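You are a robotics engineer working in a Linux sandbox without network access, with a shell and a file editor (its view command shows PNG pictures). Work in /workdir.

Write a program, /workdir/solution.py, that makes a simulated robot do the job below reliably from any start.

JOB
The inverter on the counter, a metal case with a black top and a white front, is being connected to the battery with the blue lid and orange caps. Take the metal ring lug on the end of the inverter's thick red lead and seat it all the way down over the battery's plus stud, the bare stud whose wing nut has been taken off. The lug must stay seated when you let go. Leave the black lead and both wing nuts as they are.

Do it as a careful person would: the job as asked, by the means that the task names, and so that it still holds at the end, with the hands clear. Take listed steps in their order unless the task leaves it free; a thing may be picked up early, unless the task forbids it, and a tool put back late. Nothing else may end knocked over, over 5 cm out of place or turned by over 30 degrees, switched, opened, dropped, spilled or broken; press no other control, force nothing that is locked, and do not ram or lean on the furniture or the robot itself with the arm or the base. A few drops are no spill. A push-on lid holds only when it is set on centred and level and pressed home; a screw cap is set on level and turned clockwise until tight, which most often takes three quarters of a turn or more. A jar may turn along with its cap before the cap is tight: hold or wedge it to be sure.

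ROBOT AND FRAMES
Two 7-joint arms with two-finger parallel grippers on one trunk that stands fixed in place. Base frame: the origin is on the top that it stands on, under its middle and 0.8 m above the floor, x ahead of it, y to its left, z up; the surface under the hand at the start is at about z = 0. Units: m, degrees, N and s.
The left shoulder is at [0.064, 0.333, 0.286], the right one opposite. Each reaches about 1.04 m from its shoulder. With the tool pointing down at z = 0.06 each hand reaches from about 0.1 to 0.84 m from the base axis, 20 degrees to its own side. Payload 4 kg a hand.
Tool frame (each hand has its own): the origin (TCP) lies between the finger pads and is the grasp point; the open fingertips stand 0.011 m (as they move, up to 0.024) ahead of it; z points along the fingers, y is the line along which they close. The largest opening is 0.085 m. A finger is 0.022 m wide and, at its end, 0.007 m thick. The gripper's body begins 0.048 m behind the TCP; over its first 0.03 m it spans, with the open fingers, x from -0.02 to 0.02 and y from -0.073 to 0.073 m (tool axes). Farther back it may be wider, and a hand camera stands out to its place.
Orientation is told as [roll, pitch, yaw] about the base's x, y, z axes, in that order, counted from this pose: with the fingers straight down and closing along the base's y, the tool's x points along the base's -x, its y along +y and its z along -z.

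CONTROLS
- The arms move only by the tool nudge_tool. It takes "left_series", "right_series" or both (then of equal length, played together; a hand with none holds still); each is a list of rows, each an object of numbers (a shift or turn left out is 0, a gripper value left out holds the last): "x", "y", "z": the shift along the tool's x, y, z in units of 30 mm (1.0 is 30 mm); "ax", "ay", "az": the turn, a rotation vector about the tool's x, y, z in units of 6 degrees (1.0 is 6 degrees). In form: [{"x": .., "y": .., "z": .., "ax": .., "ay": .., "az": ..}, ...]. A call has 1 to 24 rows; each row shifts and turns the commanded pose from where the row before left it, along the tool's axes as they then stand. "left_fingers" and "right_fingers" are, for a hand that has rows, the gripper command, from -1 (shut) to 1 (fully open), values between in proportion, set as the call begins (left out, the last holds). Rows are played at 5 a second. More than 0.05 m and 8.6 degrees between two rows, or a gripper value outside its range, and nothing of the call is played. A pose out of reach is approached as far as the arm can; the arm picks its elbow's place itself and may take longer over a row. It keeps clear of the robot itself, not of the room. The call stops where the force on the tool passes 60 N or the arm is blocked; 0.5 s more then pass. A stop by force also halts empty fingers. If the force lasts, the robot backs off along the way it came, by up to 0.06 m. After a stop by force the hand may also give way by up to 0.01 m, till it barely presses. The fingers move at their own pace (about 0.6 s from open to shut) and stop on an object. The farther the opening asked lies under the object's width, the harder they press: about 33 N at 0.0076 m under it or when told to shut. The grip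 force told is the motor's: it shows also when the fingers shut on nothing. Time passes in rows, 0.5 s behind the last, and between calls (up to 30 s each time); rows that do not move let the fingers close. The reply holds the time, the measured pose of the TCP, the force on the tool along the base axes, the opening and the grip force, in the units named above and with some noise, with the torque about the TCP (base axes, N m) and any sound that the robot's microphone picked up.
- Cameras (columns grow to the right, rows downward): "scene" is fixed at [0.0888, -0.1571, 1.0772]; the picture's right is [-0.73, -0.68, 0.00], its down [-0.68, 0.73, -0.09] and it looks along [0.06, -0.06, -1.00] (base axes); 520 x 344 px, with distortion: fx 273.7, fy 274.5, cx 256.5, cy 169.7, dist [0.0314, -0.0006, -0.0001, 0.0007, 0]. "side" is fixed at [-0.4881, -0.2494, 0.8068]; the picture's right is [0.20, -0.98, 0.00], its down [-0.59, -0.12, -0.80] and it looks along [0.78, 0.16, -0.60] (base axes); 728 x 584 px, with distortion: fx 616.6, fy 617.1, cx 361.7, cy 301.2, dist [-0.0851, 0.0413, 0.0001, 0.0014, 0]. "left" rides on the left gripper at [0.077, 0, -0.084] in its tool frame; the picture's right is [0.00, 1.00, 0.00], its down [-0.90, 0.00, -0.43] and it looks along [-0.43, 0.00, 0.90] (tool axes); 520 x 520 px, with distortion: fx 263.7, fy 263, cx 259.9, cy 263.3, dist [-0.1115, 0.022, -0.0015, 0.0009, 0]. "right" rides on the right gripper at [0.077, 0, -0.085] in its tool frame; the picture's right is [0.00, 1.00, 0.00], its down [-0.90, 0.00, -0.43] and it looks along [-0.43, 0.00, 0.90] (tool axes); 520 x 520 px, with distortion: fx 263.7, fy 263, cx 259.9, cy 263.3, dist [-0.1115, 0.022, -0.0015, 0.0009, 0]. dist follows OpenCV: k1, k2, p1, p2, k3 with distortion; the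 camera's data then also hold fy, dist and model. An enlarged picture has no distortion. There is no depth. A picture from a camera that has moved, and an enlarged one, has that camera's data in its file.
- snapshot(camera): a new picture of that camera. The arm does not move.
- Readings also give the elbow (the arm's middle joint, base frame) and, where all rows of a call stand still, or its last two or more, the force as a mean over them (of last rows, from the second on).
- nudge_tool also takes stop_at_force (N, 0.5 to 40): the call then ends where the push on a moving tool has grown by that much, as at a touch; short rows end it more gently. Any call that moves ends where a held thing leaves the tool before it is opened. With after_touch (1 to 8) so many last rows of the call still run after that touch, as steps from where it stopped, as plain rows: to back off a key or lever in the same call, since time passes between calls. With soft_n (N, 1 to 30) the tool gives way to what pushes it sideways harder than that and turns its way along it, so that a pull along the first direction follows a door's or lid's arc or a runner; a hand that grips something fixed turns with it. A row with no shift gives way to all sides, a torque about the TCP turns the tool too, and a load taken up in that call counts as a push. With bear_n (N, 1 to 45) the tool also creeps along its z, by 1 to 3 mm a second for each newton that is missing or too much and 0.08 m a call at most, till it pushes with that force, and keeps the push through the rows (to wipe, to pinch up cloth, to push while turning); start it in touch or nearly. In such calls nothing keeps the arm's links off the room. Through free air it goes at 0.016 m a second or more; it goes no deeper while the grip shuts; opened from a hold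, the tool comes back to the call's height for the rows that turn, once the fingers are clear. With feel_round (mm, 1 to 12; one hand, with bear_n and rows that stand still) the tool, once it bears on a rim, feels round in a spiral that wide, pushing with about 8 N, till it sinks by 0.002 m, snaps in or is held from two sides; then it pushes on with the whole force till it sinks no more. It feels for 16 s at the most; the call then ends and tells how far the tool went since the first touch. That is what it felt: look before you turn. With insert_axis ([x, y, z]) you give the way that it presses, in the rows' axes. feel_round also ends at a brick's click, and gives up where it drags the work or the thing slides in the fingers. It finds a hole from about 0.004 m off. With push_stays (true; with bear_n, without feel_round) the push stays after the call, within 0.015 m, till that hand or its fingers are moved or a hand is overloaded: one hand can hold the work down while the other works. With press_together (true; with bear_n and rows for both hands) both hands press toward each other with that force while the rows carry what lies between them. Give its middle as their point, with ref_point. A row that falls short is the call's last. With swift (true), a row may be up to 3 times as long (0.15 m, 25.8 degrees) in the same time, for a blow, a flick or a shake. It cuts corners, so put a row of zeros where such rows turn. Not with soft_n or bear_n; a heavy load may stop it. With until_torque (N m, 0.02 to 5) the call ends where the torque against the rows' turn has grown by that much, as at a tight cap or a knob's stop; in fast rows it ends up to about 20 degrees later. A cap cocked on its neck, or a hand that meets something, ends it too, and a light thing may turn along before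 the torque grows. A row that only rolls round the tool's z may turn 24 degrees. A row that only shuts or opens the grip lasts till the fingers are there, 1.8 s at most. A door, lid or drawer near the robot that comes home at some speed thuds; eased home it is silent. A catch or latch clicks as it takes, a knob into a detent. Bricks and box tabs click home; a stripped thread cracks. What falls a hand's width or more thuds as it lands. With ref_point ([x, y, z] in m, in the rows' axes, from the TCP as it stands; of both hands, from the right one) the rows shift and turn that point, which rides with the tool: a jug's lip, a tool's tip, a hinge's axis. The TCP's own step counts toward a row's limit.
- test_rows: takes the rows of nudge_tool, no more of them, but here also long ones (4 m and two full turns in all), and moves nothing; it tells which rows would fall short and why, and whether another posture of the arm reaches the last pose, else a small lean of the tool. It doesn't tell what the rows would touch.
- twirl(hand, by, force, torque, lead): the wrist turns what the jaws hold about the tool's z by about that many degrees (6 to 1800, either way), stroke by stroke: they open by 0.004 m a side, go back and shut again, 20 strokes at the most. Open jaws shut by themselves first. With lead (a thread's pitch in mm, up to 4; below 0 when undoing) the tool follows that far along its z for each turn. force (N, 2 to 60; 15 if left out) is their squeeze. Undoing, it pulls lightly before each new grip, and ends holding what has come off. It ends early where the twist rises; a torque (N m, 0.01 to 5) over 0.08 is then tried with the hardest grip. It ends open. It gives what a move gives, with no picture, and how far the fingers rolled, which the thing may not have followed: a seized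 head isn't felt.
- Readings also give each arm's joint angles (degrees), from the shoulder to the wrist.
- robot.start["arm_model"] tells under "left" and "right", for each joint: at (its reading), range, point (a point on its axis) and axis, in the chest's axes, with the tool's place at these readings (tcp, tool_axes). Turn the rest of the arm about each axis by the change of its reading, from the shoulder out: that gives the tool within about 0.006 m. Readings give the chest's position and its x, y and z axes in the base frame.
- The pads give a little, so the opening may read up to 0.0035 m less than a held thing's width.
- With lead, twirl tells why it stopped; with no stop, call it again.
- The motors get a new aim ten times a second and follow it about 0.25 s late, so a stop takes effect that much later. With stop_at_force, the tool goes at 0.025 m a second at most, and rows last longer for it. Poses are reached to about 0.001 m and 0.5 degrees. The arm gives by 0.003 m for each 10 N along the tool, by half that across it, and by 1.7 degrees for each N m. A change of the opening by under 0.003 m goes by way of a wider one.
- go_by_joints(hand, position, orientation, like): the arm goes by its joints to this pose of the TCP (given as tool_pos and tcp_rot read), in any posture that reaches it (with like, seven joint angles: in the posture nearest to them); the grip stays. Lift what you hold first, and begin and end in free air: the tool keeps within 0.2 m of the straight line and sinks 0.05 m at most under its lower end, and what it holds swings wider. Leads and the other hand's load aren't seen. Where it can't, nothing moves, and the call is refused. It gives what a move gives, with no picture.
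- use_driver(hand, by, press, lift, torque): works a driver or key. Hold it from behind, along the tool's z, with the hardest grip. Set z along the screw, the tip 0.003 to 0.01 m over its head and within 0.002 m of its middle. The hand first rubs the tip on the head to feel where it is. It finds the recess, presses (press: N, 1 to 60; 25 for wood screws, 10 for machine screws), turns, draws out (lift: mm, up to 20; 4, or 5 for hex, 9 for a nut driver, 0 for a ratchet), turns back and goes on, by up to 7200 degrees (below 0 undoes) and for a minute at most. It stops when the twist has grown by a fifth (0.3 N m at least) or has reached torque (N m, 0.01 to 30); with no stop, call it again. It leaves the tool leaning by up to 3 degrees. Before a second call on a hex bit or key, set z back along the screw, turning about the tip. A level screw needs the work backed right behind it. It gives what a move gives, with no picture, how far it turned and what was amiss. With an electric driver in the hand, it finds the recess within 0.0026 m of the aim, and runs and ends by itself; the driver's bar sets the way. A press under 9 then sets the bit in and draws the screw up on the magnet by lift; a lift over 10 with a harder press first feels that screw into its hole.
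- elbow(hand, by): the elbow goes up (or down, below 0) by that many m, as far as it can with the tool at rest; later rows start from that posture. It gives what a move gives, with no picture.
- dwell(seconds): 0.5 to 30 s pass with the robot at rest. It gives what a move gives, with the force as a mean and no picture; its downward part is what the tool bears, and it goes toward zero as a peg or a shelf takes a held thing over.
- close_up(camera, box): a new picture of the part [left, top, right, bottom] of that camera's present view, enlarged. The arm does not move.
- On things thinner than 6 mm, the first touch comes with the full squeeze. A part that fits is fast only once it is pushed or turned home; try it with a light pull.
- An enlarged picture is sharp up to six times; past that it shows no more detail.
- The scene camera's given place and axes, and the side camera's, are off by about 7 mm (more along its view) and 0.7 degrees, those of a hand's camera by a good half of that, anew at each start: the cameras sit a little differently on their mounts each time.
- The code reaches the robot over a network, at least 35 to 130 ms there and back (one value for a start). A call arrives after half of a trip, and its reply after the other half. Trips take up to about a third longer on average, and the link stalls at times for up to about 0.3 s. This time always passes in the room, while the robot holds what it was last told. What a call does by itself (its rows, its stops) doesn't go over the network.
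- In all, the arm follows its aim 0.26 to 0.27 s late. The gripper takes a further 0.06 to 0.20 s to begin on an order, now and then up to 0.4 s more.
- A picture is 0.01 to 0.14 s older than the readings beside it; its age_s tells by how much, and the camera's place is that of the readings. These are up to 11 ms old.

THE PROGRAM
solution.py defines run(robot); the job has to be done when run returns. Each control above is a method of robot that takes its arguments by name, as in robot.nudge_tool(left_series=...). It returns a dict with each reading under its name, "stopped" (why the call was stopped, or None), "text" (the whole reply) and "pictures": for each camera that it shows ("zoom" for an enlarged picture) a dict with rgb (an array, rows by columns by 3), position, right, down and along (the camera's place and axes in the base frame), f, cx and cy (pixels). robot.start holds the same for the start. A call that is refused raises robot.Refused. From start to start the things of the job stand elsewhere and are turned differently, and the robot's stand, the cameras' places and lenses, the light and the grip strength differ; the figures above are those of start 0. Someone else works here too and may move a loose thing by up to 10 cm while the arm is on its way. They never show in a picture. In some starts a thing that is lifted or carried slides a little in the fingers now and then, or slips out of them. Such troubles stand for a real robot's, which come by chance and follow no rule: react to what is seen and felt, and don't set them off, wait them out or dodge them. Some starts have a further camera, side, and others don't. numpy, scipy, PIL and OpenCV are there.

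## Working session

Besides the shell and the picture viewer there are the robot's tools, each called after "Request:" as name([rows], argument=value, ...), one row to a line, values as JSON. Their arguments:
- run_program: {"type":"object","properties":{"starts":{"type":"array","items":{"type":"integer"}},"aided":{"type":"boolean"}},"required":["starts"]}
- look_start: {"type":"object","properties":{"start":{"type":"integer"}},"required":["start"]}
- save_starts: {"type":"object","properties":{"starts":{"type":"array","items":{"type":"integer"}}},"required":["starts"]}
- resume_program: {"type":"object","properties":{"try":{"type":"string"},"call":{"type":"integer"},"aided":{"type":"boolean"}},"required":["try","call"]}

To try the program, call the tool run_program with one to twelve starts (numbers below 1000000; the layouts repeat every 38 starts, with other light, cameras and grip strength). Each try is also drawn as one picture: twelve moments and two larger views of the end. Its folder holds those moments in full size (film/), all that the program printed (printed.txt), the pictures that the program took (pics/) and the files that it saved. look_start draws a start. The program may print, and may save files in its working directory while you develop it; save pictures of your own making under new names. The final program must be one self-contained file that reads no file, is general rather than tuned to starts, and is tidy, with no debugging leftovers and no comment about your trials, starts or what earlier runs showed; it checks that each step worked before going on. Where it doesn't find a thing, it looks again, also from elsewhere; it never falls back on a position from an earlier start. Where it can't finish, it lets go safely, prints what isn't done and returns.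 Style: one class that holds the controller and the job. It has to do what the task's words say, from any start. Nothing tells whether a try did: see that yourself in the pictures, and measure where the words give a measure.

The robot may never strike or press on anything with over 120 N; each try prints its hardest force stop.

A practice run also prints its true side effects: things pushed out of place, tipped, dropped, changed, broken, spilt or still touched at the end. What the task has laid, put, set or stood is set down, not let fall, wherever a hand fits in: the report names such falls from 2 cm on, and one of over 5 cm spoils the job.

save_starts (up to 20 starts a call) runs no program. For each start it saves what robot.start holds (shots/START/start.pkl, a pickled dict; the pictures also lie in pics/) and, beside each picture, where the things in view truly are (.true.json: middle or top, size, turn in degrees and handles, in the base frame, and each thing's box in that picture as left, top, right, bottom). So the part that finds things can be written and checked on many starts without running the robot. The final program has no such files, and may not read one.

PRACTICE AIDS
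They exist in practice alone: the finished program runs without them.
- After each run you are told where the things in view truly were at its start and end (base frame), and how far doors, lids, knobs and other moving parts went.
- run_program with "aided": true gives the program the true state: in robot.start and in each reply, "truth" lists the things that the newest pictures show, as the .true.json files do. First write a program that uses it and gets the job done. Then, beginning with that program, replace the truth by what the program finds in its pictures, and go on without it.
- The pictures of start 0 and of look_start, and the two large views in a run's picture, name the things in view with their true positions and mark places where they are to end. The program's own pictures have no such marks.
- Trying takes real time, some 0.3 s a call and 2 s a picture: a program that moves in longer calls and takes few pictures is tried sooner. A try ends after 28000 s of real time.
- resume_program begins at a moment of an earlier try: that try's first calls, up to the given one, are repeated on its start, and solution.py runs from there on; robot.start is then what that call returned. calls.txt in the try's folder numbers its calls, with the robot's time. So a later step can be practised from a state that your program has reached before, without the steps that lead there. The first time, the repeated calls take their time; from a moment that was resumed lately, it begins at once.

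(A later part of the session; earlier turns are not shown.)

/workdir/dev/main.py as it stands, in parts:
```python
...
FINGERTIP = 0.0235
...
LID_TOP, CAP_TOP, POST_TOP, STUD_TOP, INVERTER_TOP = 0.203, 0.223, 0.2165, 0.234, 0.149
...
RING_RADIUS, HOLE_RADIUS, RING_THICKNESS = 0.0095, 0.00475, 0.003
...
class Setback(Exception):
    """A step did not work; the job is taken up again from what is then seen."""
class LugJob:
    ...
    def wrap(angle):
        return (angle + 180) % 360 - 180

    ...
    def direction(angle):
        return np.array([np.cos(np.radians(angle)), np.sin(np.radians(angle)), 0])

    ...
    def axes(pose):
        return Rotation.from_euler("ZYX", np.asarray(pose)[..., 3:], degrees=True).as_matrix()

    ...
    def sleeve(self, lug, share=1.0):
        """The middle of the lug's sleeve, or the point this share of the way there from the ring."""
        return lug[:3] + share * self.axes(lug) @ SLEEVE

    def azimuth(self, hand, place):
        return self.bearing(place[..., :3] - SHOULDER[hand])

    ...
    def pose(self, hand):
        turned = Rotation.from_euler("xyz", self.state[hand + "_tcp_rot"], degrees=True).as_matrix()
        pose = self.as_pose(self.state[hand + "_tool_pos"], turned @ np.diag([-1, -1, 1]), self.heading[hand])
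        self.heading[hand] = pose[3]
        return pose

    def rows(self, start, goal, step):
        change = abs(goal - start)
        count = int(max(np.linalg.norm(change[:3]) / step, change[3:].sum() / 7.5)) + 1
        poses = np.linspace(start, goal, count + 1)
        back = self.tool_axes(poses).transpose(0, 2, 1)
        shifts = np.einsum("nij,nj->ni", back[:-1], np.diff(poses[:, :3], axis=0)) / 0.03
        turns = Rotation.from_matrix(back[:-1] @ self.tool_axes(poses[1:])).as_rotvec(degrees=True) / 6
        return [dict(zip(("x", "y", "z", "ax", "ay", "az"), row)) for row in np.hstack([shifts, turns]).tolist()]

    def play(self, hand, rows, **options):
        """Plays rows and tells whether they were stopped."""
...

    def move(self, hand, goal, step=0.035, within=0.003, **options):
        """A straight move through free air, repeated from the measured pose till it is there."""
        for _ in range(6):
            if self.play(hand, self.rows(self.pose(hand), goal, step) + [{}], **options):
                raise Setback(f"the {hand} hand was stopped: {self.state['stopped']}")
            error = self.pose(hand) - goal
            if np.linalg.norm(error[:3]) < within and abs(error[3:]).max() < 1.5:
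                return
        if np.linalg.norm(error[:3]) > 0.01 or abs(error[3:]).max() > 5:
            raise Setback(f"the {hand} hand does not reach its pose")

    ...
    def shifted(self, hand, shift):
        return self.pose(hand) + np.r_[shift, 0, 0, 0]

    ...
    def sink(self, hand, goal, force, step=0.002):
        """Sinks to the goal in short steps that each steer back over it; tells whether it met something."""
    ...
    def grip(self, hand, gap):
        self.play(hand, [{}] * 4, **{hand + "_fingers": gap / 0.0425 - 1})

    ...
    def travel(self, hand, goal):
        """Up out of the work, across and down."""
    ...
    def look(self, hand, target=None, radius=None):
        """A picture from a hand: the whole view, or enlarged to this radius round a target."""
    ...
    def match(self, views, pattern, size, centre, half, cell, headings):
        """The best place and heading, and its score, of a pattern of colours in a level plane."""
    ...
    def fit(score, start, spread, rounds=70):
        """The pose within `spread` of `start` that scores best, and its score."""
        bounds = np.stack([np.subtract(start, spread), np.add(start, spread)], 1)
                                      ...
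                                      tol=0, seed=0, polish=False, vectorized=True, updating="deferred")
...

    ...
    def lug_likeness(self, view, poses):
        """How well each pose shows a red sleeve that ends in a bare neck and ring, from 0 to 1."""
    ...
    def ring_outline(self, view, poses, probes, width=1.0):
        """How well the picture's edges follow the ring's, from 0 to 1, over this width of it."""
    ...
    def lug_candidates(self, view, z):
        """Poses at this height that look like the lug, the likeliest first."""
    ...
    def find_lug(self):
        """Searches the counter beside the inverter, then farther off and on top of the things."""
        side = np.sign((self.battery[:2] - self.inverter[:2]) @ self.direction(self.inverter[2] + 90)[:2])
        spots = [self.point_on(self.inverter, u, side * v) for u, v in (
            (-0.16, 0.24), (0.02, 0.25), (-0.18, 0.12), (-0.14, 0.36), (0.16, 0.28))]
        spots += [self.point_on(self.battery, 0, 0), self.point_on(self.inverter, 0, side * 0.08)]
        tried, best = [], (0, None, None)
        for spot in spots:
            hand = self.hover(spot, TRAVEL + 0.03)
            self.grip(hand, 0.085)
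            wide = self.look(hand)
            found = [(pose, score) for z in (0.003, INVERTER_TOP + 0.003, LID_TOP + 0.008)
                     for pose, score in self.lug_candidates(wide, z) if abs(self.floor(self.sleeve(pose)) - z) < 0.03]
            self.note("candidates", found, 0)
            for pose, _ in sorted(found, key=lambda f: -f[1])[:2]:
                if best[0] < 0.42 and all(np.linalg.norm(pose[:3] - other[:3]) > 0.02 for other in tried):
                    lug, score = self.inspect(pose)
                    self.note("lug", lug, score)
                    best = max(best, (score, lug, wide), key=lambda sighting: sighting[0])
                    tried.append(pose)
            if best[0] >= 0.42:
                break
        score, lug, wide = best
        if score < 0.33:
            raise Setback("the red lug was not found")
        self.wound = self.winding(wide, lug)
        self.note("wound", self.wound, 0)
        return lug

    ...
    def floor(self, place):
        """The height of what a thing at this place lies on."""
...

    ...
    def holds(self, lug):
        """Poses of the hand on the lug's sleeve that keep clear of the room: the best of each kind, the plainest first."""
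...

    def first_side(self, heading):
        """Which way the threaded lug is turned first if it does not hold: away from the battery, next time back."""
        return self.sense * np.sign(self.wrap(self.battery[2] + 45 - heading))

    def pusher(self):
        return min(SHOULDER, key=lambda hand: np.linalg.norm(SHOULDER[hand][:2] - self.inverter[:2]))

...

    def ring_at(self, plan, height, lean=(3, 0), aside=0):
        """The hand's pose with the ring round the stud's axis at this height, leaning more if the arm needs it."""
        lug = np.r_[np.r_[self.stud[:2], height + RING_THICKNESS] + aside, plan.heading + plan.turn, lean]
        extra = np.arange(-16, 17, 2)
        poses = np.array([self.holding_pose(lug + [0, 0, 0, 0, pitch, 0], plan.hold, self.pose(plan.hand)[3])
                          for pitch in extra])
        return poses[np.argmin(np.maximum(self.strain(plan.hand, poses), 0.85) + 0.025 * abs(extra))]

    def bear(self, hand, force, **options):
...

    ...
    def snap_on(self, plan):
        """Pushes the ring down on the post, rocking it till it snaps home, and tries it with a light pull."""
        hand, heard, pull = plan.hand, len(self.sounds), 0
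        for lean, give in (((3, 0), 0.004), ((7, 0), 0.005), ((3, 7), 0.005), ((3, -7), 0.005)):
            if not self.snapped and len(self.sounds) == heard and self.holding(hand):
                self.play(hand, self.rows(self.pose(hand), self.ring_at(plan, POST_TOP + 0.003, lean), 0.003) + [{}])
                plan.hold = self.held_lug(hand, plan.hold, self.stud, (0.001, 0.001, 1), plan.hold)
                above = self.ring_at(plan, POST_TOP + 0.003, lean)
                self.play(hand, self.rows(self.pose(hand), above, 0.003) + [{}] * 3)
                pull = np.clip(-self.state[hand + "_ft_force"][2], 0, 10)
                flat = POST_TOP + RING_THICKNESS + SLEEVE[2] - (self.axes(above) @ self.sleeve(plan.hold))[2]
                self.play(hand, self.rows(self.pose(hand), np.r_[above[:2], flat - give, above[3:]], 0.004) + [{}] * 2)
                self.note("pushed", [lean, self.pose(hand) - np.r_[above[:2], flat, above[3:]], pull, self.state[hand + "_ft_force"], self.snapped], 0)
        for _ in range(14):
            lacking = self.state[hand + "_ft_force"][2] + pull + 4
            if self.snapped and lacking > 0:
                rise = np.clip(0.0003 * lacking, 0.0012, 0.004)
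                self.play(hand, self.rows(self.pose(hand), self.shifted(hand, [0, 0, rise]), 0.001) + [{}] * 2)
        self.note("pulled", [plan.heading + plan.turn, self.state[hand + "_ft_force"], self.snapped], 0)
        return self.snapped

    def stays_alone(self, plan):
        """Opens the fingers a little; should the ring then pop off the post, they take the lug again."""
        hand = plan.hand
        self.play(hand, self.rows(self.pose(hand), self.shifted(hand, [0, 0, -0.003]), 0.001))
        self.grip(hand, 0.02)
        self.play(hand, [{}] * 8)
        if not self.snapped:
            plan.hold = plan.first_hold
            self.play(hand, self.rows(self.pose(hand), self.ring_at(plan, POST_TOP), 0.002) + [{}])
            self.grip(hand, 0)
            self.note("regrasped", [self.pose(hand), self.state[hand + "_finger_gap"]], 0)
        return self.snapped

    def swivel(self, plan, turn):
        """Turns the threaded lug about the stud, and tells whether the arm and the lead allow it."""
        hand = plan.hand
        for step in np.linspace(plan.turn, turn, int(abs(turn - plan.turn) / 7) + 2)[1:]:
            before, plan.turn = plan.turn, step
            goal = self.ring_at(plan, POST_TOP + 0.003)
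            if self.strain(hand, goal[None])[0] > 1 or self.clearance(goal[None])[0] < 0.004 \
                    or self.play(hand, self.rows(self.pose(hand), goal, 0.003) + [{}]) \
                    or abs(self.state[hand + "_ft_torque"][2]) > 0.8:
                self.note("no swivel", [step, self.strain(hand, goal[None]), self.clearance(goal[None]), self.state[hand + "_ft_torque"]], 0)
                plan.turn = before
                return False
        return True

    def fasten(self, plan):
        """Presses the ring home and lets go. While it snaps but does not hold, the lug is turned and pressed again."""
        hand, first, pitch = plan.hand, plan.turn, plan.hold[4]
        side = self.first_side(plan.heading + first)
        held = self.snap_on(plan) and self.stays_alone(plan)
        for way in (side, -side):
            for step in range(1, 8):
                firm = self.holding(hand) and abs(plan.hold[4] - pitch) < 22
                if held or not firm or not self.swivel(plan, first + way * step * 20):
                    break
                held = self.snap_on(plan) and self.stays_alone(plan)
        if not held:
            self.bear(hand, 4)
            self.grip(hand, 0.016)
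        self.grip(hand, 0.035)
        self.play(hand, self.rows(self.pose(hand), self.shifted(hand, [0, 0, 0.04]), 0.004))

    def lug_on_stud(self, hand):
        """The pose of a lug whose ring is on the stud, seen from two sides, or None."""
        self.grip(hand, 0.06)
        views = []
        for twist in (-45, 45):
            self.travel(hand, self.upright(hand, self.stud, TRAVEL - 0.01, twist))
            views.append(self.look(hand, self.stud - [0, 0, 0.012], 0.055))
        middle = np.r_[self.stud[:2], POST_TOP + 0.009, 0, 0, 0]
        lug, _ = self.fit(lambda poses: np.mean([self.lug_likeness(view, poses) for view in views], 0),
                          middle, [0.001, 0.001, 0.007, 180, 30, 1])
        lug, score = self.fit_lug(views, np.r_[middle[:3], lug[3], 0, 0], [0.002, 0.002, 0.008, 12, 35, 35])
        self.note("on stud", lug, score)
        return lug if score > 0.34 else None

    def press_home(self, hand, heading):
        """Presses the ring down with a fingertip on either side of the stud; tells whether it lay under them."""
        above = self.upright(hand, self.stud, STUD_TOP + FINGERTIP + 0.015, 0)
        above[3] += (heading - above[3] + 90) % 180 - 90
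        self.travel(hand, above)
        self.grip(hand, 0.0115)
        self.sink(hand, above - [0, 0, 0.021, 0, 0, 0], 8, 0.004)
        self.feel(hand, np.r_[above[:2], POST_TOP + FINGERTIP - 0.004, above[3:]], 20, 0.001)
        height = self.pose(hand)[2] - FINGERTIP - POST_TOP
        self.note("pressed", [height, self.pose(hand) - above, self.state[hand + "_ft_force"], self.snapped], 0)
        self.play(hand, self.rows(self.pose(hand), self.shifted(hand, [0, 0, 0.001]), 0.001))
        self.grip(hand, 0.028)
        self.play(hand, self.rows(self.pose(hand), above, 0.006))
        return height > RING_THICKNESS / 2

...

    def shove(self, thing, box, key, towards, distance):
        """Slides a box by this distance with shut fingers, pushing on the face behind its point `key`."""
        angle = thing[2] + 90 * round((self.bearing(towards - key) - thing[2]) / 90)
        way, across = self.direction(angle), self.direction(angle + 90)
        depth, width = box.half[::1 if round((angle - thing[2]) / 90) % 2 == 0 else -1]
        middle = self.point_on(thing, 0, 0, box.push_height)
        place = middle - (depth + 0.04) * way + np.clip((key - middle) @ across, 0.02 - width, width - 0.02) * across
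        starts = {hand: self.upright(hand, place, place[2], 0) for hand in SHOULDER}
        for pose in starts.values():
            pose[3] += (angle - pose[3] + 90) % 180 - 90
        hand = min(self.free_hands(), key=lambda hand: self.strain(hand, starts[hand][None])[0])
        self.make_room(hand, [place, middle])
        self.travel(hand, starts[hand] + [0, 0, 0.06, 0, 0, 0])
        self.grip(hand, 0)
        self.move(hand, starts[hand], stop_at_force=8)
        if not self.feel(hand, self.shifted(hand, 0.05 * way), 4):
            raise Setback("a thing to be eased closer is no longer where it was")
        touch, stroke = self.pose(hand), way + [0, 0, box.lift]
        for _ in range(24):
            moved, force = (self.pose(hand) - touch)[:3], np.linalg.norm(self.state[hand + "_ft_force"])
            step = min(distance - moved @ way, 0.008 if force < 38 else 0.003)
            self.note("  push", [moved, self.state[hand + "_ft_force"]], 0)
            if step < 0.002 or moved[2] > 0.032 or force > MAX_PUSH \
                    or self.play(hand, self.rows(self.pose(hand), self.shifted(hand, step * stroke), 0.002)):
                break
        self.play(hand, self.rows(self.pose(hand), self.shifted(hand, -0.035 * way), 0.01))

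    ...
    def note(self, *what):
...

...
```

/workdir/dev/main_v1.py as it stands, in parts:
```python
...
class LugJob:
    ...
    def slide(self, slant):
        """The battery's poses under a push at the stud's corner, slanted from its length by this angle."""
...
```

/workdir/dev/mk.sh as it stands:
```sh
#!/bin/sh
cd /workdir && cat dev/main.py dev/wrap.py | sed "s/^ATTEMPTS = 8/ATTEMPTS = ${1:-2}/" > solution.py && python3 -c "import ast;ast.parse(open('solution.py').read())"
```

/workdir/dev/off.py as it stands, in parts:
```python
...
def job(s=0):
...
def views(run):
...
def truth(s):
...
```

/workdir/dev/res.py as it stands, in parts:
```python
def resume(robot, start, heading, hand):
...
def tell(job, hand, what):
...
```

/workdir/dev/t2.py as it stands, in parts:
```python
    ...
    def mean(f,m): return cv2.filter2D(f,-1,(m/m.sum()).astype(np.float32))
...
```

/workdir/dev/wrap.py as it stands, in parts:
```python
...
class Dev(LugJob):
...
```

View /tmp/m.png

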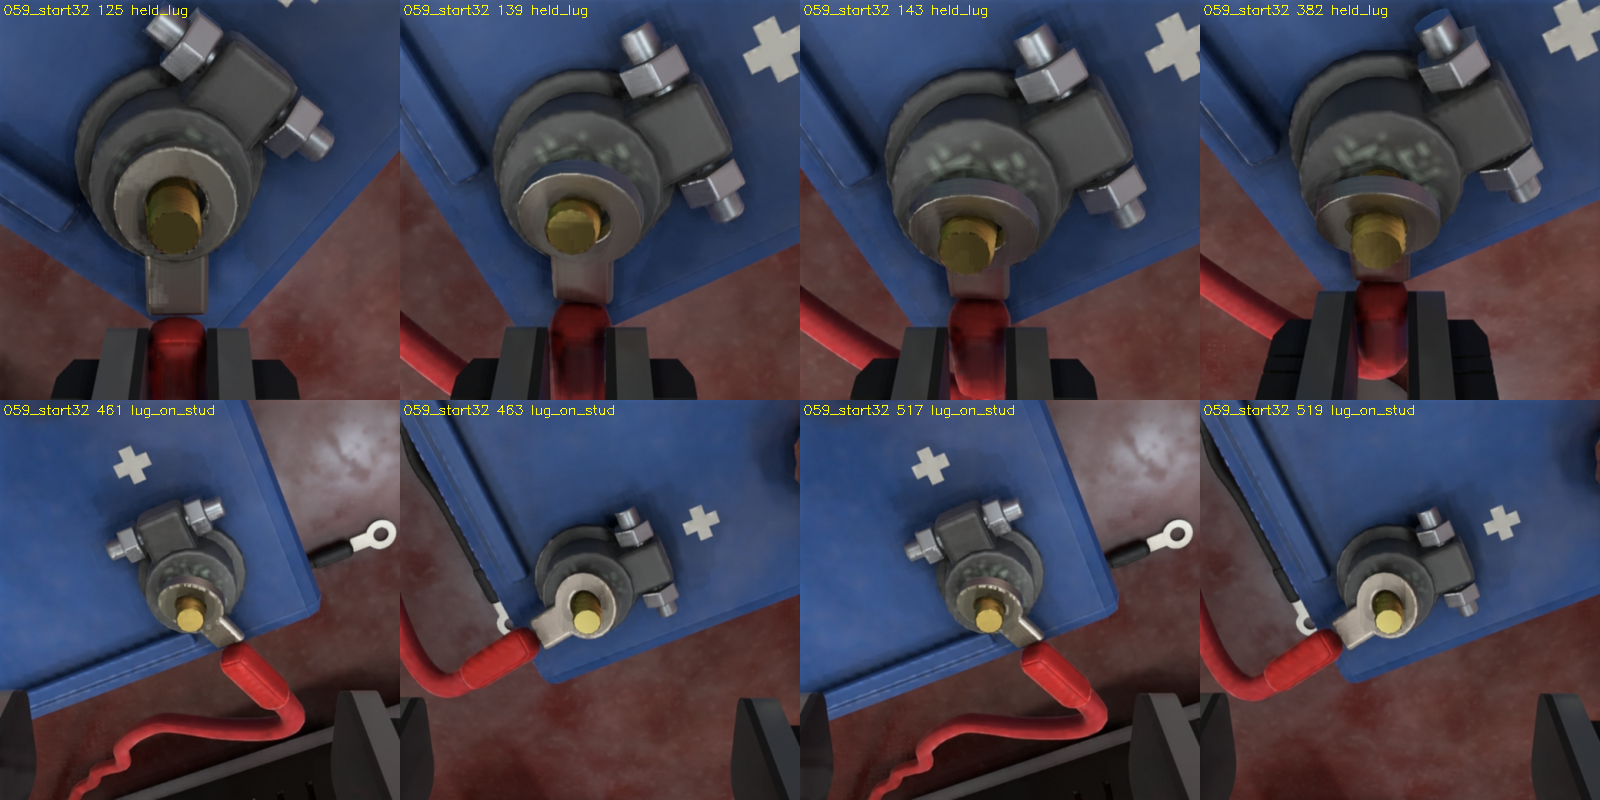

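```bash
cd /workdir; cat > /tmp/t.py <<'E'
import sys; sys.path.insert(0,'dev')
from off import *
j=job(32)
for run in ('059_start32','059_start36','059_start22'):
  V=views(run); prev=None
  for v in V:
    l=v['truth']["shut inverter's red lug"]
    if v['who']=='held_lug' and (v['n'] in (125,139,143,147,158,162,382,386,401) or run!='059_start32' and v['pose'][2]<0.255 and abs(l['centre'][2]-0.222)<0.008): vs=[v['view']]
    elif v['who']=='lug_on_stud':
        if prev is None: prev=v; continue
        vs=[prev['view'],v['view']]; prev=None
    else: continue
    t=time.process_time()
    st=np.r_[v['stud'][:2],0.227,l['yaw'],0,0]
    p,s=j.fit(lambda P: np.mean([j.ring_outline(w,P,(0.0006,0.0015))+0.3*j.lug_likeness(w,P)*(len(vs)>1) for w in vs],0),st,[0.001,0.001,0.009,5,35,30])
    p2,s2=j.fit(lambda P: np.mean([j.ring_outline(w,P,(0.0002,0.0005)) for w in vs],0),p,[0.001,0.001,0.002,1,8,8],40)
    print(run,v['n'],v['who'],p[2:].round(3),round(s,2),p2[2:].round(3),round(s2,2),'| zc %.4f'%(p2[:3]+j.axes(p2)@[-0.0185,0,0.0022])[2],l['centre'][2],l['tilt'],'%.1fs'%(time.process_time()-t))
E
python3 /tmp/t.py | tr -s ' '
```

```text
059_start32 125 held_lug [ 0.222 -54.367 -26.423 -8.009] 0.58 [ 0.223 -54.655 -18.601 -5.623] 0.46 | zc 0.2196 0.226 1 1.6s
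059_start32 139 held_lug [ 0.23 -25.033 -2.502 21.116] 0.57 [ 0.232 -25.993 5.368 22.968] 0.42 | zc 0.2361 0.222 23 1.7s
059_start32 143 held_lug [ 0.23 -31.485 -29.319 0.36 ] 0.5 [ 0.228 -31.126 -27.268 0.664] 0.41 | zc 0.2216 0.219 28 1.5s
059_start32 147 held_lug [ 0.233 -35.572 -15.817 27.15 ] 0.57 [ 0.234 -35.208 -17.549 22.878] 0.42 | zc 0.2300 0.219 29 1.6s
059_start32 158 held_lug [ 0.234 -13.308 -30.725 4.865] 0.67 [ 0.232 -12.327 -30.406 2.796] 0.64 | zc 0.2246 0.224 31 1.5s
059_start32 162 held_lug [ 0.221 -27.074 -14.257 8.191] 0.57 [ 0.221 -27.663 -14.114 8.551] 0.36 | zc 0.2188 0.224 43 1.5s
059_start32 181 lug_on_stud [ 0.233 -98.108 -26.218 5.517] 0.51 [ 0.232 -98.926 -23.816 8.3 ] 0.31 | zc 0.2263 0.01 6 3.2s
059_start32 200 lug_on_stud [ 0.229 -98.953 32.366 -17.523] 0.49 [ 0.23 -99.951 24.391 -22.36 ] 0.32 | zc 0.2394 0.01 6 3.3s
059_start32 382 held_lug [ 0.227 -29.847 -22.947 -0.862] 0.52 [ 0.228 -30.272 -23.639 -1.312] 0.41 | zc 0.2227 0.221 23 1.6s
059_start32 386 held_lug [ 0.226 -24.125 -3.199 4.325] 0.52 [ 0.227 -24.099 -2.56 4.267] 0.33 | zc 0.2284 0.219 19 1.7s
059_start32 401 held_lug [ 0.226 -13.658 -13.789 3.68 ] 0.54 [ 0.227 -14.038 -14.668 2.648] 0.35 | zc 0.2244 0.219 25 1.6s
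059_start32 444 lug_on_stud [ 0.228 -78.905 -10.381 -20.169] 0.67 [ 0.227 -79.903 -13.994 -23.409] 0.48 | zc 0.2240 0.224 28 3.0s
059_start32 463 lug_on_stud [ 0.222 -74.31 -12.314 -4.792] 0.67 [ 0.224 -75.127 -5.089 -12.779] 0.39 | zc 0.2249 0.221 26 3.0s
059_start32 482 lug_on_stud [ 0.223 -73.192 -9.584 -3.108] 0.67 [ 0.224 -74.164 -3.4 -11.102] 0.38 | zc 0.2252 0.221 25 3.0s
059_start32 500 lug_on_stud [ 0.223 -72.604 -12.518 -4.366] 0.68 [ 0.224 -73.584 -6.751 -12.363] 0.37 | zc 0.2244 0.221 25 3.1s
059_start32 519 lug_on_stud [ 0.223 -72.05 -8.308 -6.185] 0.68 [ 0.224 -73.037 -6.325 -14.184] 0.4 | zc 0.2244 0.222 26 3.1s
059_start36 85 held_lug [ 0.225 -132.049 -28.455 18.725] 0.77 [ 0.223 -131.101 -22.68 11.051] 0.68 | zc 0.2180 0.225 11 1.6s
059_start36 89 held_lug [ 0.223 -127.461 -14.899 29.993] 0.66 [ 0.221 -128.338 -6.976 21.996] 0.6 | zc 0.2209 0.226 13 1.6s
059_start36 93 held_lug [ 0.219 -137.965 -28.888 -3.175] 0.59 [ 0.221 -138.315 -20.914 -1.968] 0.47 | zc 0.2163 0.226 17 1.6s
059_start36 97 held_lug [ 0.223 -130.974 -10.462 7.938] 0.63 [ 0.222 -130.978 -2.491 10.026] 0.55 | zc 0.2233 0.228 11 1.6s
059_start36 108 lug_on_stud [ 0.231 -112.821 -22.907 -15.288] 0.76 [ 0.229 -113.801 -24.719 -14.718] 0.59 | zc 0.2235 0.222 30 3.1s
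059_start36 127 lug_on_stud [ 0.22 -109.136 -2.257 0.857] 0.85 [ 0.22 -108.149 0.884 0.778] 0.61 | zc 0.2226 0.221 0 3.2s
059_start22 105 held_lug [ 0.223 -129.477 -6.45 1.04 ] 0.65 [ 0.222 -129.319 0.213 -0.883] 0.65 | zc 0.2246 0.226 3 1.9s
059_start22 109 held_lug [ 0.225 -131.463 -1.922 0.555] 0.66 [ 0.225 -131.384 0.632 -0.097] 0.64 | zc 0.2271 0.227 0 1.6s
059_start22 113 held_lug [ 0.228 -132.638 -13.304 12.7 ] 0.58 [ 0.226 -133.543 -7.299 9.918] 0.48 | zc 0.2257 0.224 13 1.7s
059_start22 117 held_lug [ 0.235 -131.479 15.414 -2.956] 0.58 [ 0.235 -131.76 16.371 -7.005] 0.39 | zc 0.2425 0.225 13 1.6s
059_start22 134 lug_on_stud [ 0.224 -122.848 -19.334 -2.576] 0.7 [ 0.226 -121.854 -24.824 -10.115] 0.55 | zc 0.2198 0.22 27 3.1s
059_start22 154 lug_on_stud [ 0.225 -115.175 -23.719 -5.527] 0.71 [ 0.226 -114.656 -28.031 -3.372] 0.54 | zc 0.2190 0.219 27 3.2s
059_start22 174 lug_on_stud [ 0.219 -114.123 -6.38 -1.785] 0.85 [ 0.219 -113.883 0.15 1.269] 0.64 | zc 0.2210 0.221 0 3.4s
```

```bash
cd /workdir; python3 - <<'E'
s=open('dev/main.py').read()
def rep(a,b):
    global s
    assert s.count(a)==1,(s.count(a),a)
    s=s.replace(a,b)
def between(a,b,new):
    global s
    i=s.index(a); k=s.index(b,i); s=s[:i]+new+s[k:]
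rep("for lean, give in (((3, 0), 0.004), ((7, 0), 0.005), ((3, 7), 0.005), ((3, -7), 0.005)):","for lean, give in ((3, 0.005), (7, 0.006)):")
rep("def ring_at(self, plan, height, lean=(3, 0), aside=0):","def ring_at(self, plan, height, lean=3, aside=0):")
rep("plan.heading + plan.turn, lean]","plan.heading + plan.turn, lean, 0]")
rep('self.note("pushed", [lean,','self.note("pushed", [(lean, 0),')
between("    def stays_alone(","    def swivel(","")
between("    def fasten(","    def lug_on_stud(",'''    def fasten(self, plan):
        """Pushes the ring home and lets go. While it snaps but pops off again, the lug is turned and pushed anew."""
        hand, pitch, side = plan.hand, plan.hold[4], self.first_side(plan.heading + plan.turn)
        for _ in range(7):
            heard = len(self.sounds)
            if self.snap_on(plan) or len(self.sounds) == heard or abs(plan.hold[4] - pitch) > 18 \\
                    or not self.swivel(plan, plan.turn + side * 20):
                break
        if self.snapped:
            self.play(hand, self.rows(self.pose(hand), self.shifted(hand, [0, 0, -0.003]), 0.001))
        else:
            self.bear(hand, 4)
        for gap in (0.016, 0.035):
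            self.grip(hand, gap)
        self.play(hand, self.rows(self.pose(hand), self.shifted(hand, [0, 0, 0.04]), 0.004))

''')
between("    def press_home(","    def shove(",'''    def press_home(self, hand, first, side):
        """Presses the ring down with the fingertips astride the lug, turning it to one side till the ring holds."""
        flip = 180 * round((self.azimuth(hand, self.stud) - first - 70 * side) / 180)

        def astride(heading, height):
            place = self.stud - 0.013 * self.direction(heading)
            return np.r_[place[:2], POST_TOP + RING_THICKNESS + FINGERTIP + height, heading + flip, 0, 0]

        self.travel(hand, astride(first, 0.03))
        self.grip(hand, 0.012)
        self.sink(hand, astride(first, 0.008), 8, 0.004)
        for heading in first + side * np.arange(0, 141, 20):
            self.feel(hand, astride(heading, -0.008), 20, 0.001)
            missed = self.pose(hand)[2] < astride(heading, -0.002)[2]
            self.note("pressed", [self.pose(hand)[2] - astride(heading, 0)[2], heading, self.pose(hand) - astride(heading, 0), self.state[hand + "_ft_force"], self.snapped], 0)
            self.play(hand, self.rows(self.pose(hand), astride(heading, 0.003), 0.001) + [{}] * 3)
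            if self.snapped:
                self.grip(hand, 0.0155)
                self.play(hand, [{}] * 8)
            if self.snapped or missed or np.hypot(*self.state[hand + "_ft_force"][:2]) > 14:
                break
            self.grip(hand, 0.012)
            for turn in (10, 20):
                self.play(hand, self.rows(self.pose(hand), astride(heading + side * turn, 0.002), 0.001) + [{}])
        for _ in range(2):
            self.play(hand, self.rows(self.pose(hand), self.shifted(hand, [0, 0, 0.015]), 0.001))
            self.grip(hand, 0.028)

    def seat(self, hand):
        """Presses the ring home till it stays flat on the post with the hand away."""
        for side in (1, -1, 1, None):
            lug = self.lug_on_stud(hand)
            if lug is not None and self.snapped and lug[2] + RING_RADIUS * np.hypot(*self.axes(lug)[:2, 2]) < POST_TOP + 0.0065:
                return
            if lug is None or side is None:
                break
            self.press_home(hand, lug[3], side * self.first_side(lug[3]))
        self.sounds, self.sense = [], -self.sense
        raise Setback("the ring does not stay down on the post")

''')
between("    def first_side(","    def pusher(",'''    def first_side(self, heading):
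        """Which way a threaded lug that does not hold is turned first: as its lead curls, else away from the battery."""
        return self.sense * np.sign(self.wound if 30 < abs(self.wound) < 180 else self.wrap(self.battery[2] + 45 - heading))

''')
rep('''if abs(self.floor(self.sleeve(pose)) - z) < 0.03]''','''
                     if any(abs(self.floor(part) - z) < 0.03 for part in (pose[:3], self.sleeve(pose)))]''')
rep("self.lug_candidates(wide, z) \n","self.lug_candidates(wide, z)\n")
open('dev/main.py','w').write(s)
E
cat > dev/exp12.py <<'E'

def run(robot):
    job = resume(robot, 32, -25, 'left')
    job.battery = np.array([0.32, -0.29, 270.]); job.inverter = np.array([0.311, 0.18, 0.]); job.stud = np.array([0.2701, -0.1923, STUD_TOP])
    job.mount_error['left'] = np.array([0.0039, -0.0006, -0.002, -0.2373, -0.0957, -0.2893]); job.wound = 47
    feel = job.feel
    def f(hand, goal, force, step=0.002):
        if force == 20: job.look(hand, job.stud - [0, 0, 0.015], 0.035); tell(job, hand, 'before')
        r = feel(hand, goal, force, step)
        if force == 20: tell(job, hand, 'after')
        return r
    job.feel = f
    try: job.seat('left'); print('seated')
    finally: pickle.dump(job.views, open('views.pkl', 'wb')); Dev.log.close()
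E
cat dev/main.py dev/wrap.py dev/res.py dev/exp12.py > solution.py; sed -i 's/    job.mount_error\[.left.\] = np.array(\[0.0039/    job.heading["left"] = -49; job.grip("left", 0.035); job.play("left", job.rows(job.pose("left"), job.shifted("left", [0, 0, 0.04]), 0.004))\n&/' solution.py
```

```text
(no output)
```

Request:
resume_program(try="059_start32", call=132, aided=true)

```text
start 32: the program ran to its end; ended at 344 s after 67 calls; force stops 0; side effects: none; picture: runs/060_start32/film.png
truly, at the start (base frame, m): shut inverter's red lug middle [0.095, 0.025, 0.005], turned -126.0 degrees; blue test battery middle [0.32, -0.29, 0.117], turned -90.0 degrees; black wing nut middle [0.37, -0.192, 0.229], turned -90.0 degrees; orange vent cap of cell 6 middle [0.278, -0.385, 0.212], turned -90.0 degrees; orange vent cap of cell 3 middle [0.362, -0.385, 0.212], turned -90.0 degrees; orange vent cap of cell 5 middle [0.278, -0.33, 0.212], turned -90.0 degrees; orange vent cap of cell 2 middle [0.362, -0.33, 0.212], turned -90.0 degrees; orange vent cap of cell 1 middle [0.362, -0.275, 0.212], turned -90.0 degrees; orange vent cap of cell 4 middle [0.278, -0.275, 0.212], turned -90.0 degrees; shut inverter's cover screw middle [0.439, 0.05, 0.146], turned -90.0 degrees; shut inverter's cover screw middle [0.21, 0.05, 0.146], turned -90.0 degrees; shut inverter fuse cap middle [0.479, 0.08, 0.083], turned -90.0 degrees; lid middle [0.68, -0.15, 0.209], turned -90.0 degrees; bottom left small parts cabinet drawer middle [0.663, -0.555, 0.349], slid to 0.0 (shut 0.0, open 0.125); shut inverter's cover middle [0.324, 0.18, 0.088], turned -90.0 degrees; shut inverter charge rate switch middle [0.171, 0.09, 0.109], turned to -11.0 degrees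 (shut -11.0, open 11.0)
truly, at the end (base frame, m): shut inverter's red lug middle [0.264, -0.174, 0.221], turned -71.0 degrees; blue test battery middle [0.32, -0.29, 0.117], turned -90.0 degrees; orange vent cap of cell 4 middle [0.278, -0.275, 0.212], turned -90.0 degrees; black wing nut middle [0.37, -0.192, 0.229], turned -90.0 degrees; orange vent cap of cell 1 middle [0.362, -0.275, 0.212], turned -90.0 degrees; orange vent cap of cell 5 middle [0.278, -0.33, 0.212], turned -90.0 degrees; orange vent cap of cell 2 middle [0.362, -0.33, 0.212], turned -90.0 degrees; orange vent cap of cell 6 middle [0.278, -0.385, 0.212], turned -90.0 degrees; orange vent cap of cell 3 middle [0.362, -0.385, 0.212], turned -90.0 degrees; shut inverter's cover screw middle [0.209, 0.05, 0.146], turned -90.0 degrees; shut inverter's black lug middle [0.204, -0.095, 0.005], turned 180.0 degrees; shut inverter's red lead middle [0.41, 0.002, 0.09]; shut inverter's cover screw middle [0.439, 0.05, 0.146], turned -90.0 degrees; red wing nut middle [0.15, -0.3, 0.01], turned -180.0 degrees; shut inverter charge rate switch middle [0.171, 0.09, 0.109], turned to -11.0 degrees (shut -11.0, open 11.0); measuring jug middle [0.51, -0.33, 0.073], turned -90.0 degrees
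truly, parts that move: bottom left small parts cabinet drawer slides from 0 (shut) to 125 (open) mm: 0 at the start, 0 to 0 on the way, 0 at the end; shut inverter charge rate switch turns from -11 (shut) to 11 (open) degrees: -11 at the start, -11 to -11 on the way, -11 at the end; shut inverter power switch turns from -11 (shut) to 11 (open) degrees: -11 at the start, -11 to -11 on the way, -11 at the end; third second small parts cabinet drawer slides from 0 (shut) to 125 (open) mm: 0 at the start, 0 to 0 on the way, 0 at the end; multimeter dial turns from 0 (shut) to 90 (open) degrees: 0 at the start, 0 to 0 on the way, 0 at the end; knee drawer slides from 0 (shut) to 360 (open) mm: 0 at the start, 0 to 0 on the way, 0 at the end
before [  0.2645  -0.1807   0.2515 -67.      -0.1     -0.2   ] [0.1, 0.0, 0.4] 0.0118 None [] ([0.264, -0.174, 0.221], -69.0, 26)
after [  0.2635  -0.1801   0.2478 -67.4      0.1     -0.1   ] [-1.8, 1.5, 3.5] 0.0116 stopped in row 17 (left hand): the force on the tool changed by as much as was asked; the commanded pose now lies on the row's line, as far along as the tool got [] ([0.264, -0.174, 0.22], -68.0, 22)
before [  0.2608  -0.183    0.2473 -47.3      0.2      0.1   ] [-8.4, 6.1, 14.5] 0.0128 None [] ([0.26, -0.176, 0.219], -54.0, 23)
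after [  0.2608  -0.1829   0.2468 -47.2     -0.5     -0.3   ] [-10.9, 10.4, 31.6] 0.0131 None [] ([0.26, -0.176, 0.219], -52.0, 23)
before [  0.2652  -0.1796   0.251  -69.1     -0.1     -0.1   ] [-0.4, -0.1, 1.5] 0.0121 None [] ([0.265, -0.174, 0.221], -69.0, 26)
after [  0.2658  -0.1799   0.2427 -68.6     -0.3     -0.    ] [-2.3, 4.1, 15.4] 0.0121 None ['heard: snap'] ([0.264, -0.174, 0.221], -71.0, 0)
seated
```

```bash
cd /workdir; d=$(ls runs | tail -1); echo $d; cat runs/$d/log.txt | tr -s ' ' | cut -c1-170; python3 dev/pv.py /tmp/m.png 4 400 $d:f,lug_on_stud
```

```text
060_start32
[7 244.3] on stud: [ 0.2702 -0.1914 0.2236 -67.2838 -12.0612 -5.4072] | 0.49 err [-0.8 -0.2 0.8] 0.7 tilt 27
[20 264.9] pressed: 0.0048 -67.2838 [-0.0016 0.0002 0.0048 -0.1162 0.1 -0.1 ] [-1.8, 1.5, 3.5] False | 0 
[28 274.3] pressed: 0.0038 -47.2838 [-0.0005 -0.0002 0.0038 0.0838 -0.5 -0.3 ] [-10.9, 10.4, 31.6] False | 0 
[40 296.9] on stud: [ 0.2701 -0.1912 0.2229 -68.7637 -13.9765 -2.3419] | 0.49 err [-1.5 0.1 -0.5] 0.2 tilt 27
[53] heard: snap
[54 318.6] pressed: -0.0003 -68.7637 [ 0.0004 0.0003 -0.0003 0.1637 -0.3 -0. ] [-2.3, 4.1, 15.4] True | 0 
[67 343.4] on stud: [ 0.2704 -0.1924 0.22 -68.6559 -0.124 -0.4054] | 0.6 err [-0.3 -1.2 1.1] 2.3 tilt 0
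```

View /tmp/m.png

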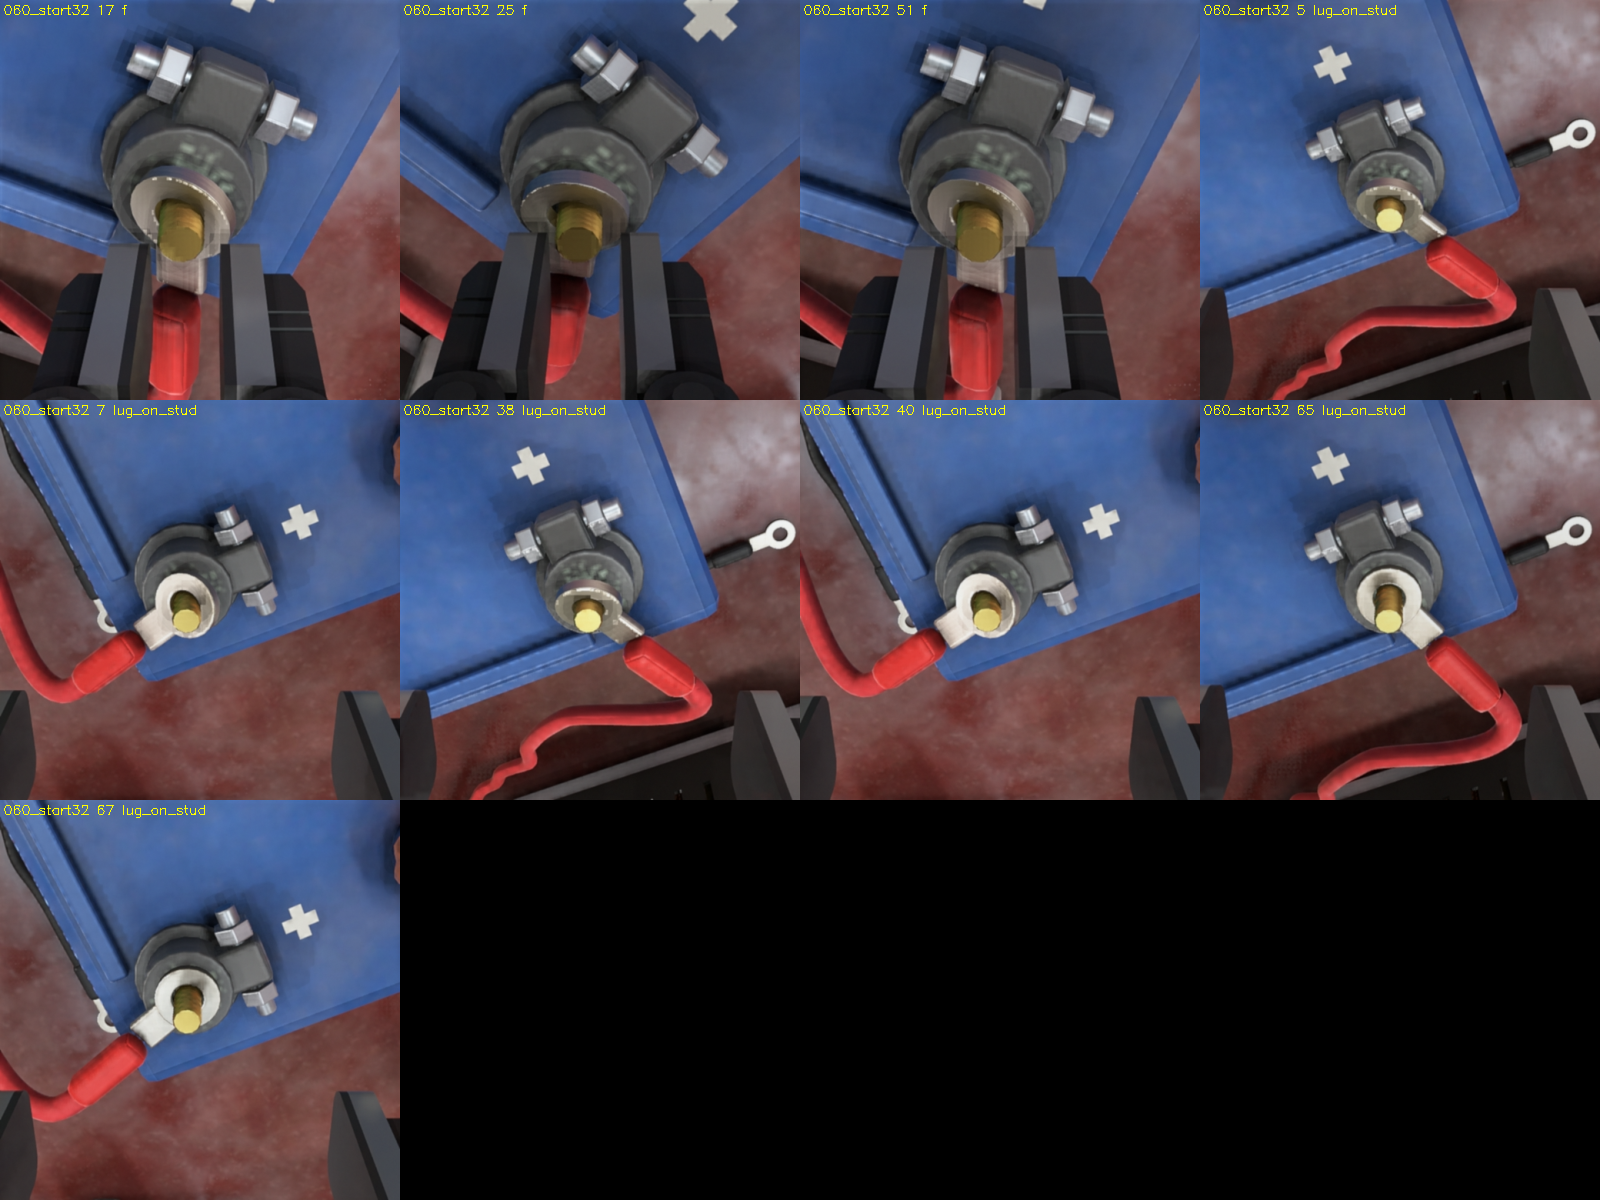

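```bash
cd /workdir; python3 - <<'E'
s=open('dev/main.py').read()
def between(a,b,new):
    global s
    i=s.index(a); k=s.index(b,i); s=s[:i]+new+s[k:]
between("    def press_home(","    def seat(",'''    def press_home(self, hand, first, side):
        """Presses the ring down with a fingertip on either side of the stud.

        While it pops up again, the fingers straddle the sleeve's end, turn the lug to one side and press anew.
        """
        flip, back = 180 * round((self.azimuth(hand, self.stud) - first - 70 * side) / 180), 0

        def astride(heading, height):
            place = self.stud - back * self.direction(heading)
            return np.r_[place[:2], POST_TOP + RING_THICKNESS + FINGERTIP + height, heading + flip, 0, 0]

        self.travel(hand, astride(first, 0.03))
        self.grip(hand, 0.0115)
        self.sink(hand, astride(first, 0.008), 8, 0.004)
        for heading in first + side * np.arange(0, 141, 20):
            self.feel(hand, astride(heading, -0.008), 20, 0.001)
            height = self.pose(hand)[2] - astride(heading, 0)[2]
            self.note("pressed", [height, heading, self.pose(hand) - astride(heading, 0), self.state[hand + "_ft_force"], self.snapped], 0)
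            self.slide(hand, astride(heading, max(height, 0) + 0.0025), 0.001, 2)
            if self.snapped or not back:
                self.grip(hand, 0.015)
                self.play(hand, [{}] * 8)
            if self.snapped or abs(height) > 0.002 or np.hypot(*self.state[hand + "_ft_force"][:2]) > 14:
                break
            back = 0.013
            self.feel(hand, astride(heading, 0.002), 10, 0.001)
            self.grip(hand, 0.0115)
            for turn in (10, 20):
                self.slide(hand, astride(heading + side * turn, 0.002), 0.001, 1)
        for _ in range(2):
            self.slide(hand, self.shifted(hand, [0, 0, 0.015]), 0.001)
            self.grip(hand, 0.028)

''')
s=s.replace('''    def move(self, hand, goal, step=0.035''','''    def slide(self, hand, goal, step, rest=0, **options):
        """One pass towards the goal, with so many rows of rest behind it; tells whether it was stopped."""
        return self.play(hand, self.rows(self.pose(hand), goal, step) + [{}] * rest, **options)

    def move(self, hand, goal, step=0.035''')
import re
# fold play(rows(...)) into slide(...)
out=[];i=0;key='self.play(hand, self.rows(self.pose(hand), '
while True:
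    k=s.find(key,i)
    if k<0: out.append(s[i:]); break
    j=k+len(key); d=1
    while d: d+={'(':1,')':-1}.get(s[j],0); j+=1
    args=s[k+len(key):j-1]
    if args=='goal, step' and s[j:].startswith(' + [{}] * rest'): out.append(s[i:j]); i=j; continue
    m=re.match(r' \+ \[\{\}\]( \* (\d+))?',s[j:])
    out.append(s[i:k]+'self.slide(hand, '+args+(', '+(m[2] or '1') if m else '')); i=j+(m.end() if m else 0)
s=''.join(out)
open('dev/main.py','w').write(s)
E
grep -n "self.slide\|self.rows" dev/main.py | cut -c1-150
cat > dev/exp12.py <<'E'

def run(robot):
    job = resume(robot, 32, -49, 'left')
    job.battery = np.array([0.32, -0.29, 270.]); job.inverter = np.array([0.311, 0.18, 0.]); job.stud = np.array([0.2701, -0.1923, STUD_TOP])
    job.grip("left", 0.035); job.play("left", job.rows(job.pose("left"), job.shifted("left", [0, 0, 0.04]), 0.004))
    job.mount_error['left'] = np.array([0.0039, -0.0006, -0.002, -0.2373, -0.0957, -0.2893]); job.wound = 47
    feel = job.feel
    def f(hand, goal, force, step=0.002):
        if force == 20: job.look(hand, job.stud - [0, 0, 0.015], 0.035)
        r = feel(hand, goal, force, step)
        if force == 20: job.robot.snapshot(camera=hand); l = job.robot.truth["shut inverter's red lug"]; job.note('truth', [l['yaw'], l['tilt']], 0)
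        return r
    job.feel = f
    try: job.seat('left'); print('seated')
    finally: pickle.dump(job.views, open('views.pkl', 'wb')); Dev.log.close()
E
cat dev/main.py dev/wrap.py dev/res.py dev/exp12.py > solution.py
```

```text
159:        return self.play(hand, self.rows(self.pose(hand), goal, step) + [{}] * rest, **options)
164:            if self.slide(hand, goal, step, 1, **options):
175:            stopped = self.slide(hand, goal, 0.005, 1, stop_at_force=10)
190:        return self.slide(hand, goal, step, stop_at_force=force)
813:                self.slide(hand, self.shifted(hand, [0, 0, 0.0005]), 1)
882:        self.slide(hand, pose, 0.002)
934:                self.slide(hand, self.ring_at(plan, POST_TOP + 0.003, lean), 0.003, 1)
937:                self.slide(hand, above, 0.003, 3)
940:                self.slide(hand, np.r_[above[:2], flat - give, above[3:]], 0.004, 2)
946:                self.slide(hand, self.shifted(hand, [0, 0, rise]), 0.001, 2)
957:                    or self.slide(hand, goal, 0.003, 1) \
973:            self.slide(hand, self.shifted(hand, [0, 0, -0.003]), 0.001)
978:        self.slide(hand, self.shifted(hand, [0, 0, 0.04]), 0.004)
1012:            self.slide(hand, astride(heading, max(height, 0) + 0.0025), 0.001, 2)
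1022:                self.slide(hand, astride(heading + side * turn, 0.002), 0.001, 1)
1024:            self.slide(hand, self.shifted(hand, [0, 0, 0.015]), 0.001)
1062:                    or self.slide(hand, self.shifted(hand, step * stroke), 0.002):
1064:        self.slide(hand, self.shifted(hand, -0.035 * way), 0.01)
1097:                        self.slide(hand, pose, 0.005, stop_at_force=15)
1102:                self.play(hand, self.rows(pose, np.r_[pose[:2], TRAVEL - 0.03, pose[3:]], 0.02))
1104:                self.slide(hand, np.r_[pose[:2], TRAVEL, pose[3], 0, 0], 0.02)
```

Request:
resume_program(try="059_start32", call=132, aided=true)

```text
start 32: the program crashed; ended at 395 s after 91 calls; force stops 0; side effects: none; picture: runs/061_start32/film.png
truly, at the start (base frame, m): shut inverter's red lug middle [0.095, 0.025, 0.005], turned -126.0 degrees; blue test battery middle [0.32, -0.29, 0.117], turned -90.0 degrees; black wing nut middle [0.37, -0.192, 0.229], turned -90.0 degrees; orange vent cap of cell 6 middle [0.278, -0.385, 0.212], turned -90.0 degrees; orange vent cap of cell 3 middle [0.362, -0.385, 0.212], turned -90.0 degrees; orange vent cap of cell 5 middle [0.278, -0.33, 0.212], turned -90.0 degrees; orange vent cap of cell 2 middle [0.362, -0.33, 0.212], turned -90.0 degrees; orange vent cap of cell 1 middle [0.362, -0.275, 0.212], turned -90.0 degrees; orange vent cap of cell 4 middle [0.278, -0.275, 0.212], turned -90.0 degrees; shut inverter's cover screw middle [0.439, 0.05, 0.146], turned -90.0 degrees; shut inverter's cover screw middle [0.21, 0.05, 0.146], turned -90.0 degrees; shut inverter fuse cap middle [0.479, 0.08, 0.083], turned -90.0 degrees; lid middle [0.68, -0.15, 0.209], turned -90.0 degrees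; bottom left small parts cabinet drawer middle [0.663, -0.555, 0.349], slid to 0.0 (shut 0.0, open 0.125); shut inverter's cover middle [0.324, 0.18, 0.088], turned -90.0 degrees; shut inverter charge rate switch middle [0.171, 0.09, 0.109], turned to -11.0 degrees (shut -11.0, open 11.0)
truly, at the end (base frame, m): shut inverter's red lug middle [0.27, -0.172, 0.226], turned -78.0 degrees; blue test battery middle [0.32, -0.29, 0.117], turned -90.0 degrees; orange vent cap of cell 4 middle [0.278, -0.275, 0.212], turned -90.0 degrees; black wing nut middle [0.37, -0.192, 0.229], turned -90.0 degrees; orange vent cap of cell 1 middle [0.362, -0.275, 0.212], turned -90.0 degrees; orange vent cap of cell 5 middle [0.278, -0.33, 0.212], turned -90.0 degrees; orange vent cap of cell 2 middle [0.362, -0.33, 0.212], turned -90.0 degrees; orange vent cap of cell 6 middle [0.278, -0.385, 0.212], turned -90.0 degrees; orange vent cap of cell 3 middle [0.362, -0.385, 0.212], turned -90.0 degrees; shut inverter's black lug middle [0.204, -0.095, 0.005], turned 180.0 degrees; shut inverter's red lead middle [0.411, -0.006, 0.074]; red wing nut middle [0.15, -0.3, 0.01], turned -180.0 degrees; shut inverter charge rate switch middle [0.171, 0.09, 0.109], turned to -11.0 degrees (shut -11.0, open 11.0); measuring jug middle [0.51, -0.33, 0.073], turned -90.0 degrees; shut inverter fuse cap middle [0.478, 0.08, 0.083], turned -90.0 degrees; multimeter dial middle [0.244, -0.61, 0.04], turned to 0.0 degrees (shut 0.0, open 90.0)
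truly, parts that move: bottom left small parts cabinet drawer slides from 0 (shut) to 125 (open) mm: 0 at the start, 0 to 0 on the way, 0 at the end; shut inverter charge rate switch turns from -11 (shut) to 11 (open) degrees: -11 at the start, -11 to -11 on the way, -11 at the end; multimeter dial turns from 0 (shut) to 90 (open) degrees: 0 at the start, 0 to 0 on the way, 0 at the end
Traceback (most recent call last):
  File "solution.py", line 1244, in run
    try: job.seat('left'); print('seated')
         ~~~~~~~~^^^^^^^^
  File "solution.py", line 1037, in seat
    raise Setback("the ring does not stay down on the post")
<run_path>.Setback: the ring does not stay down on the post
```

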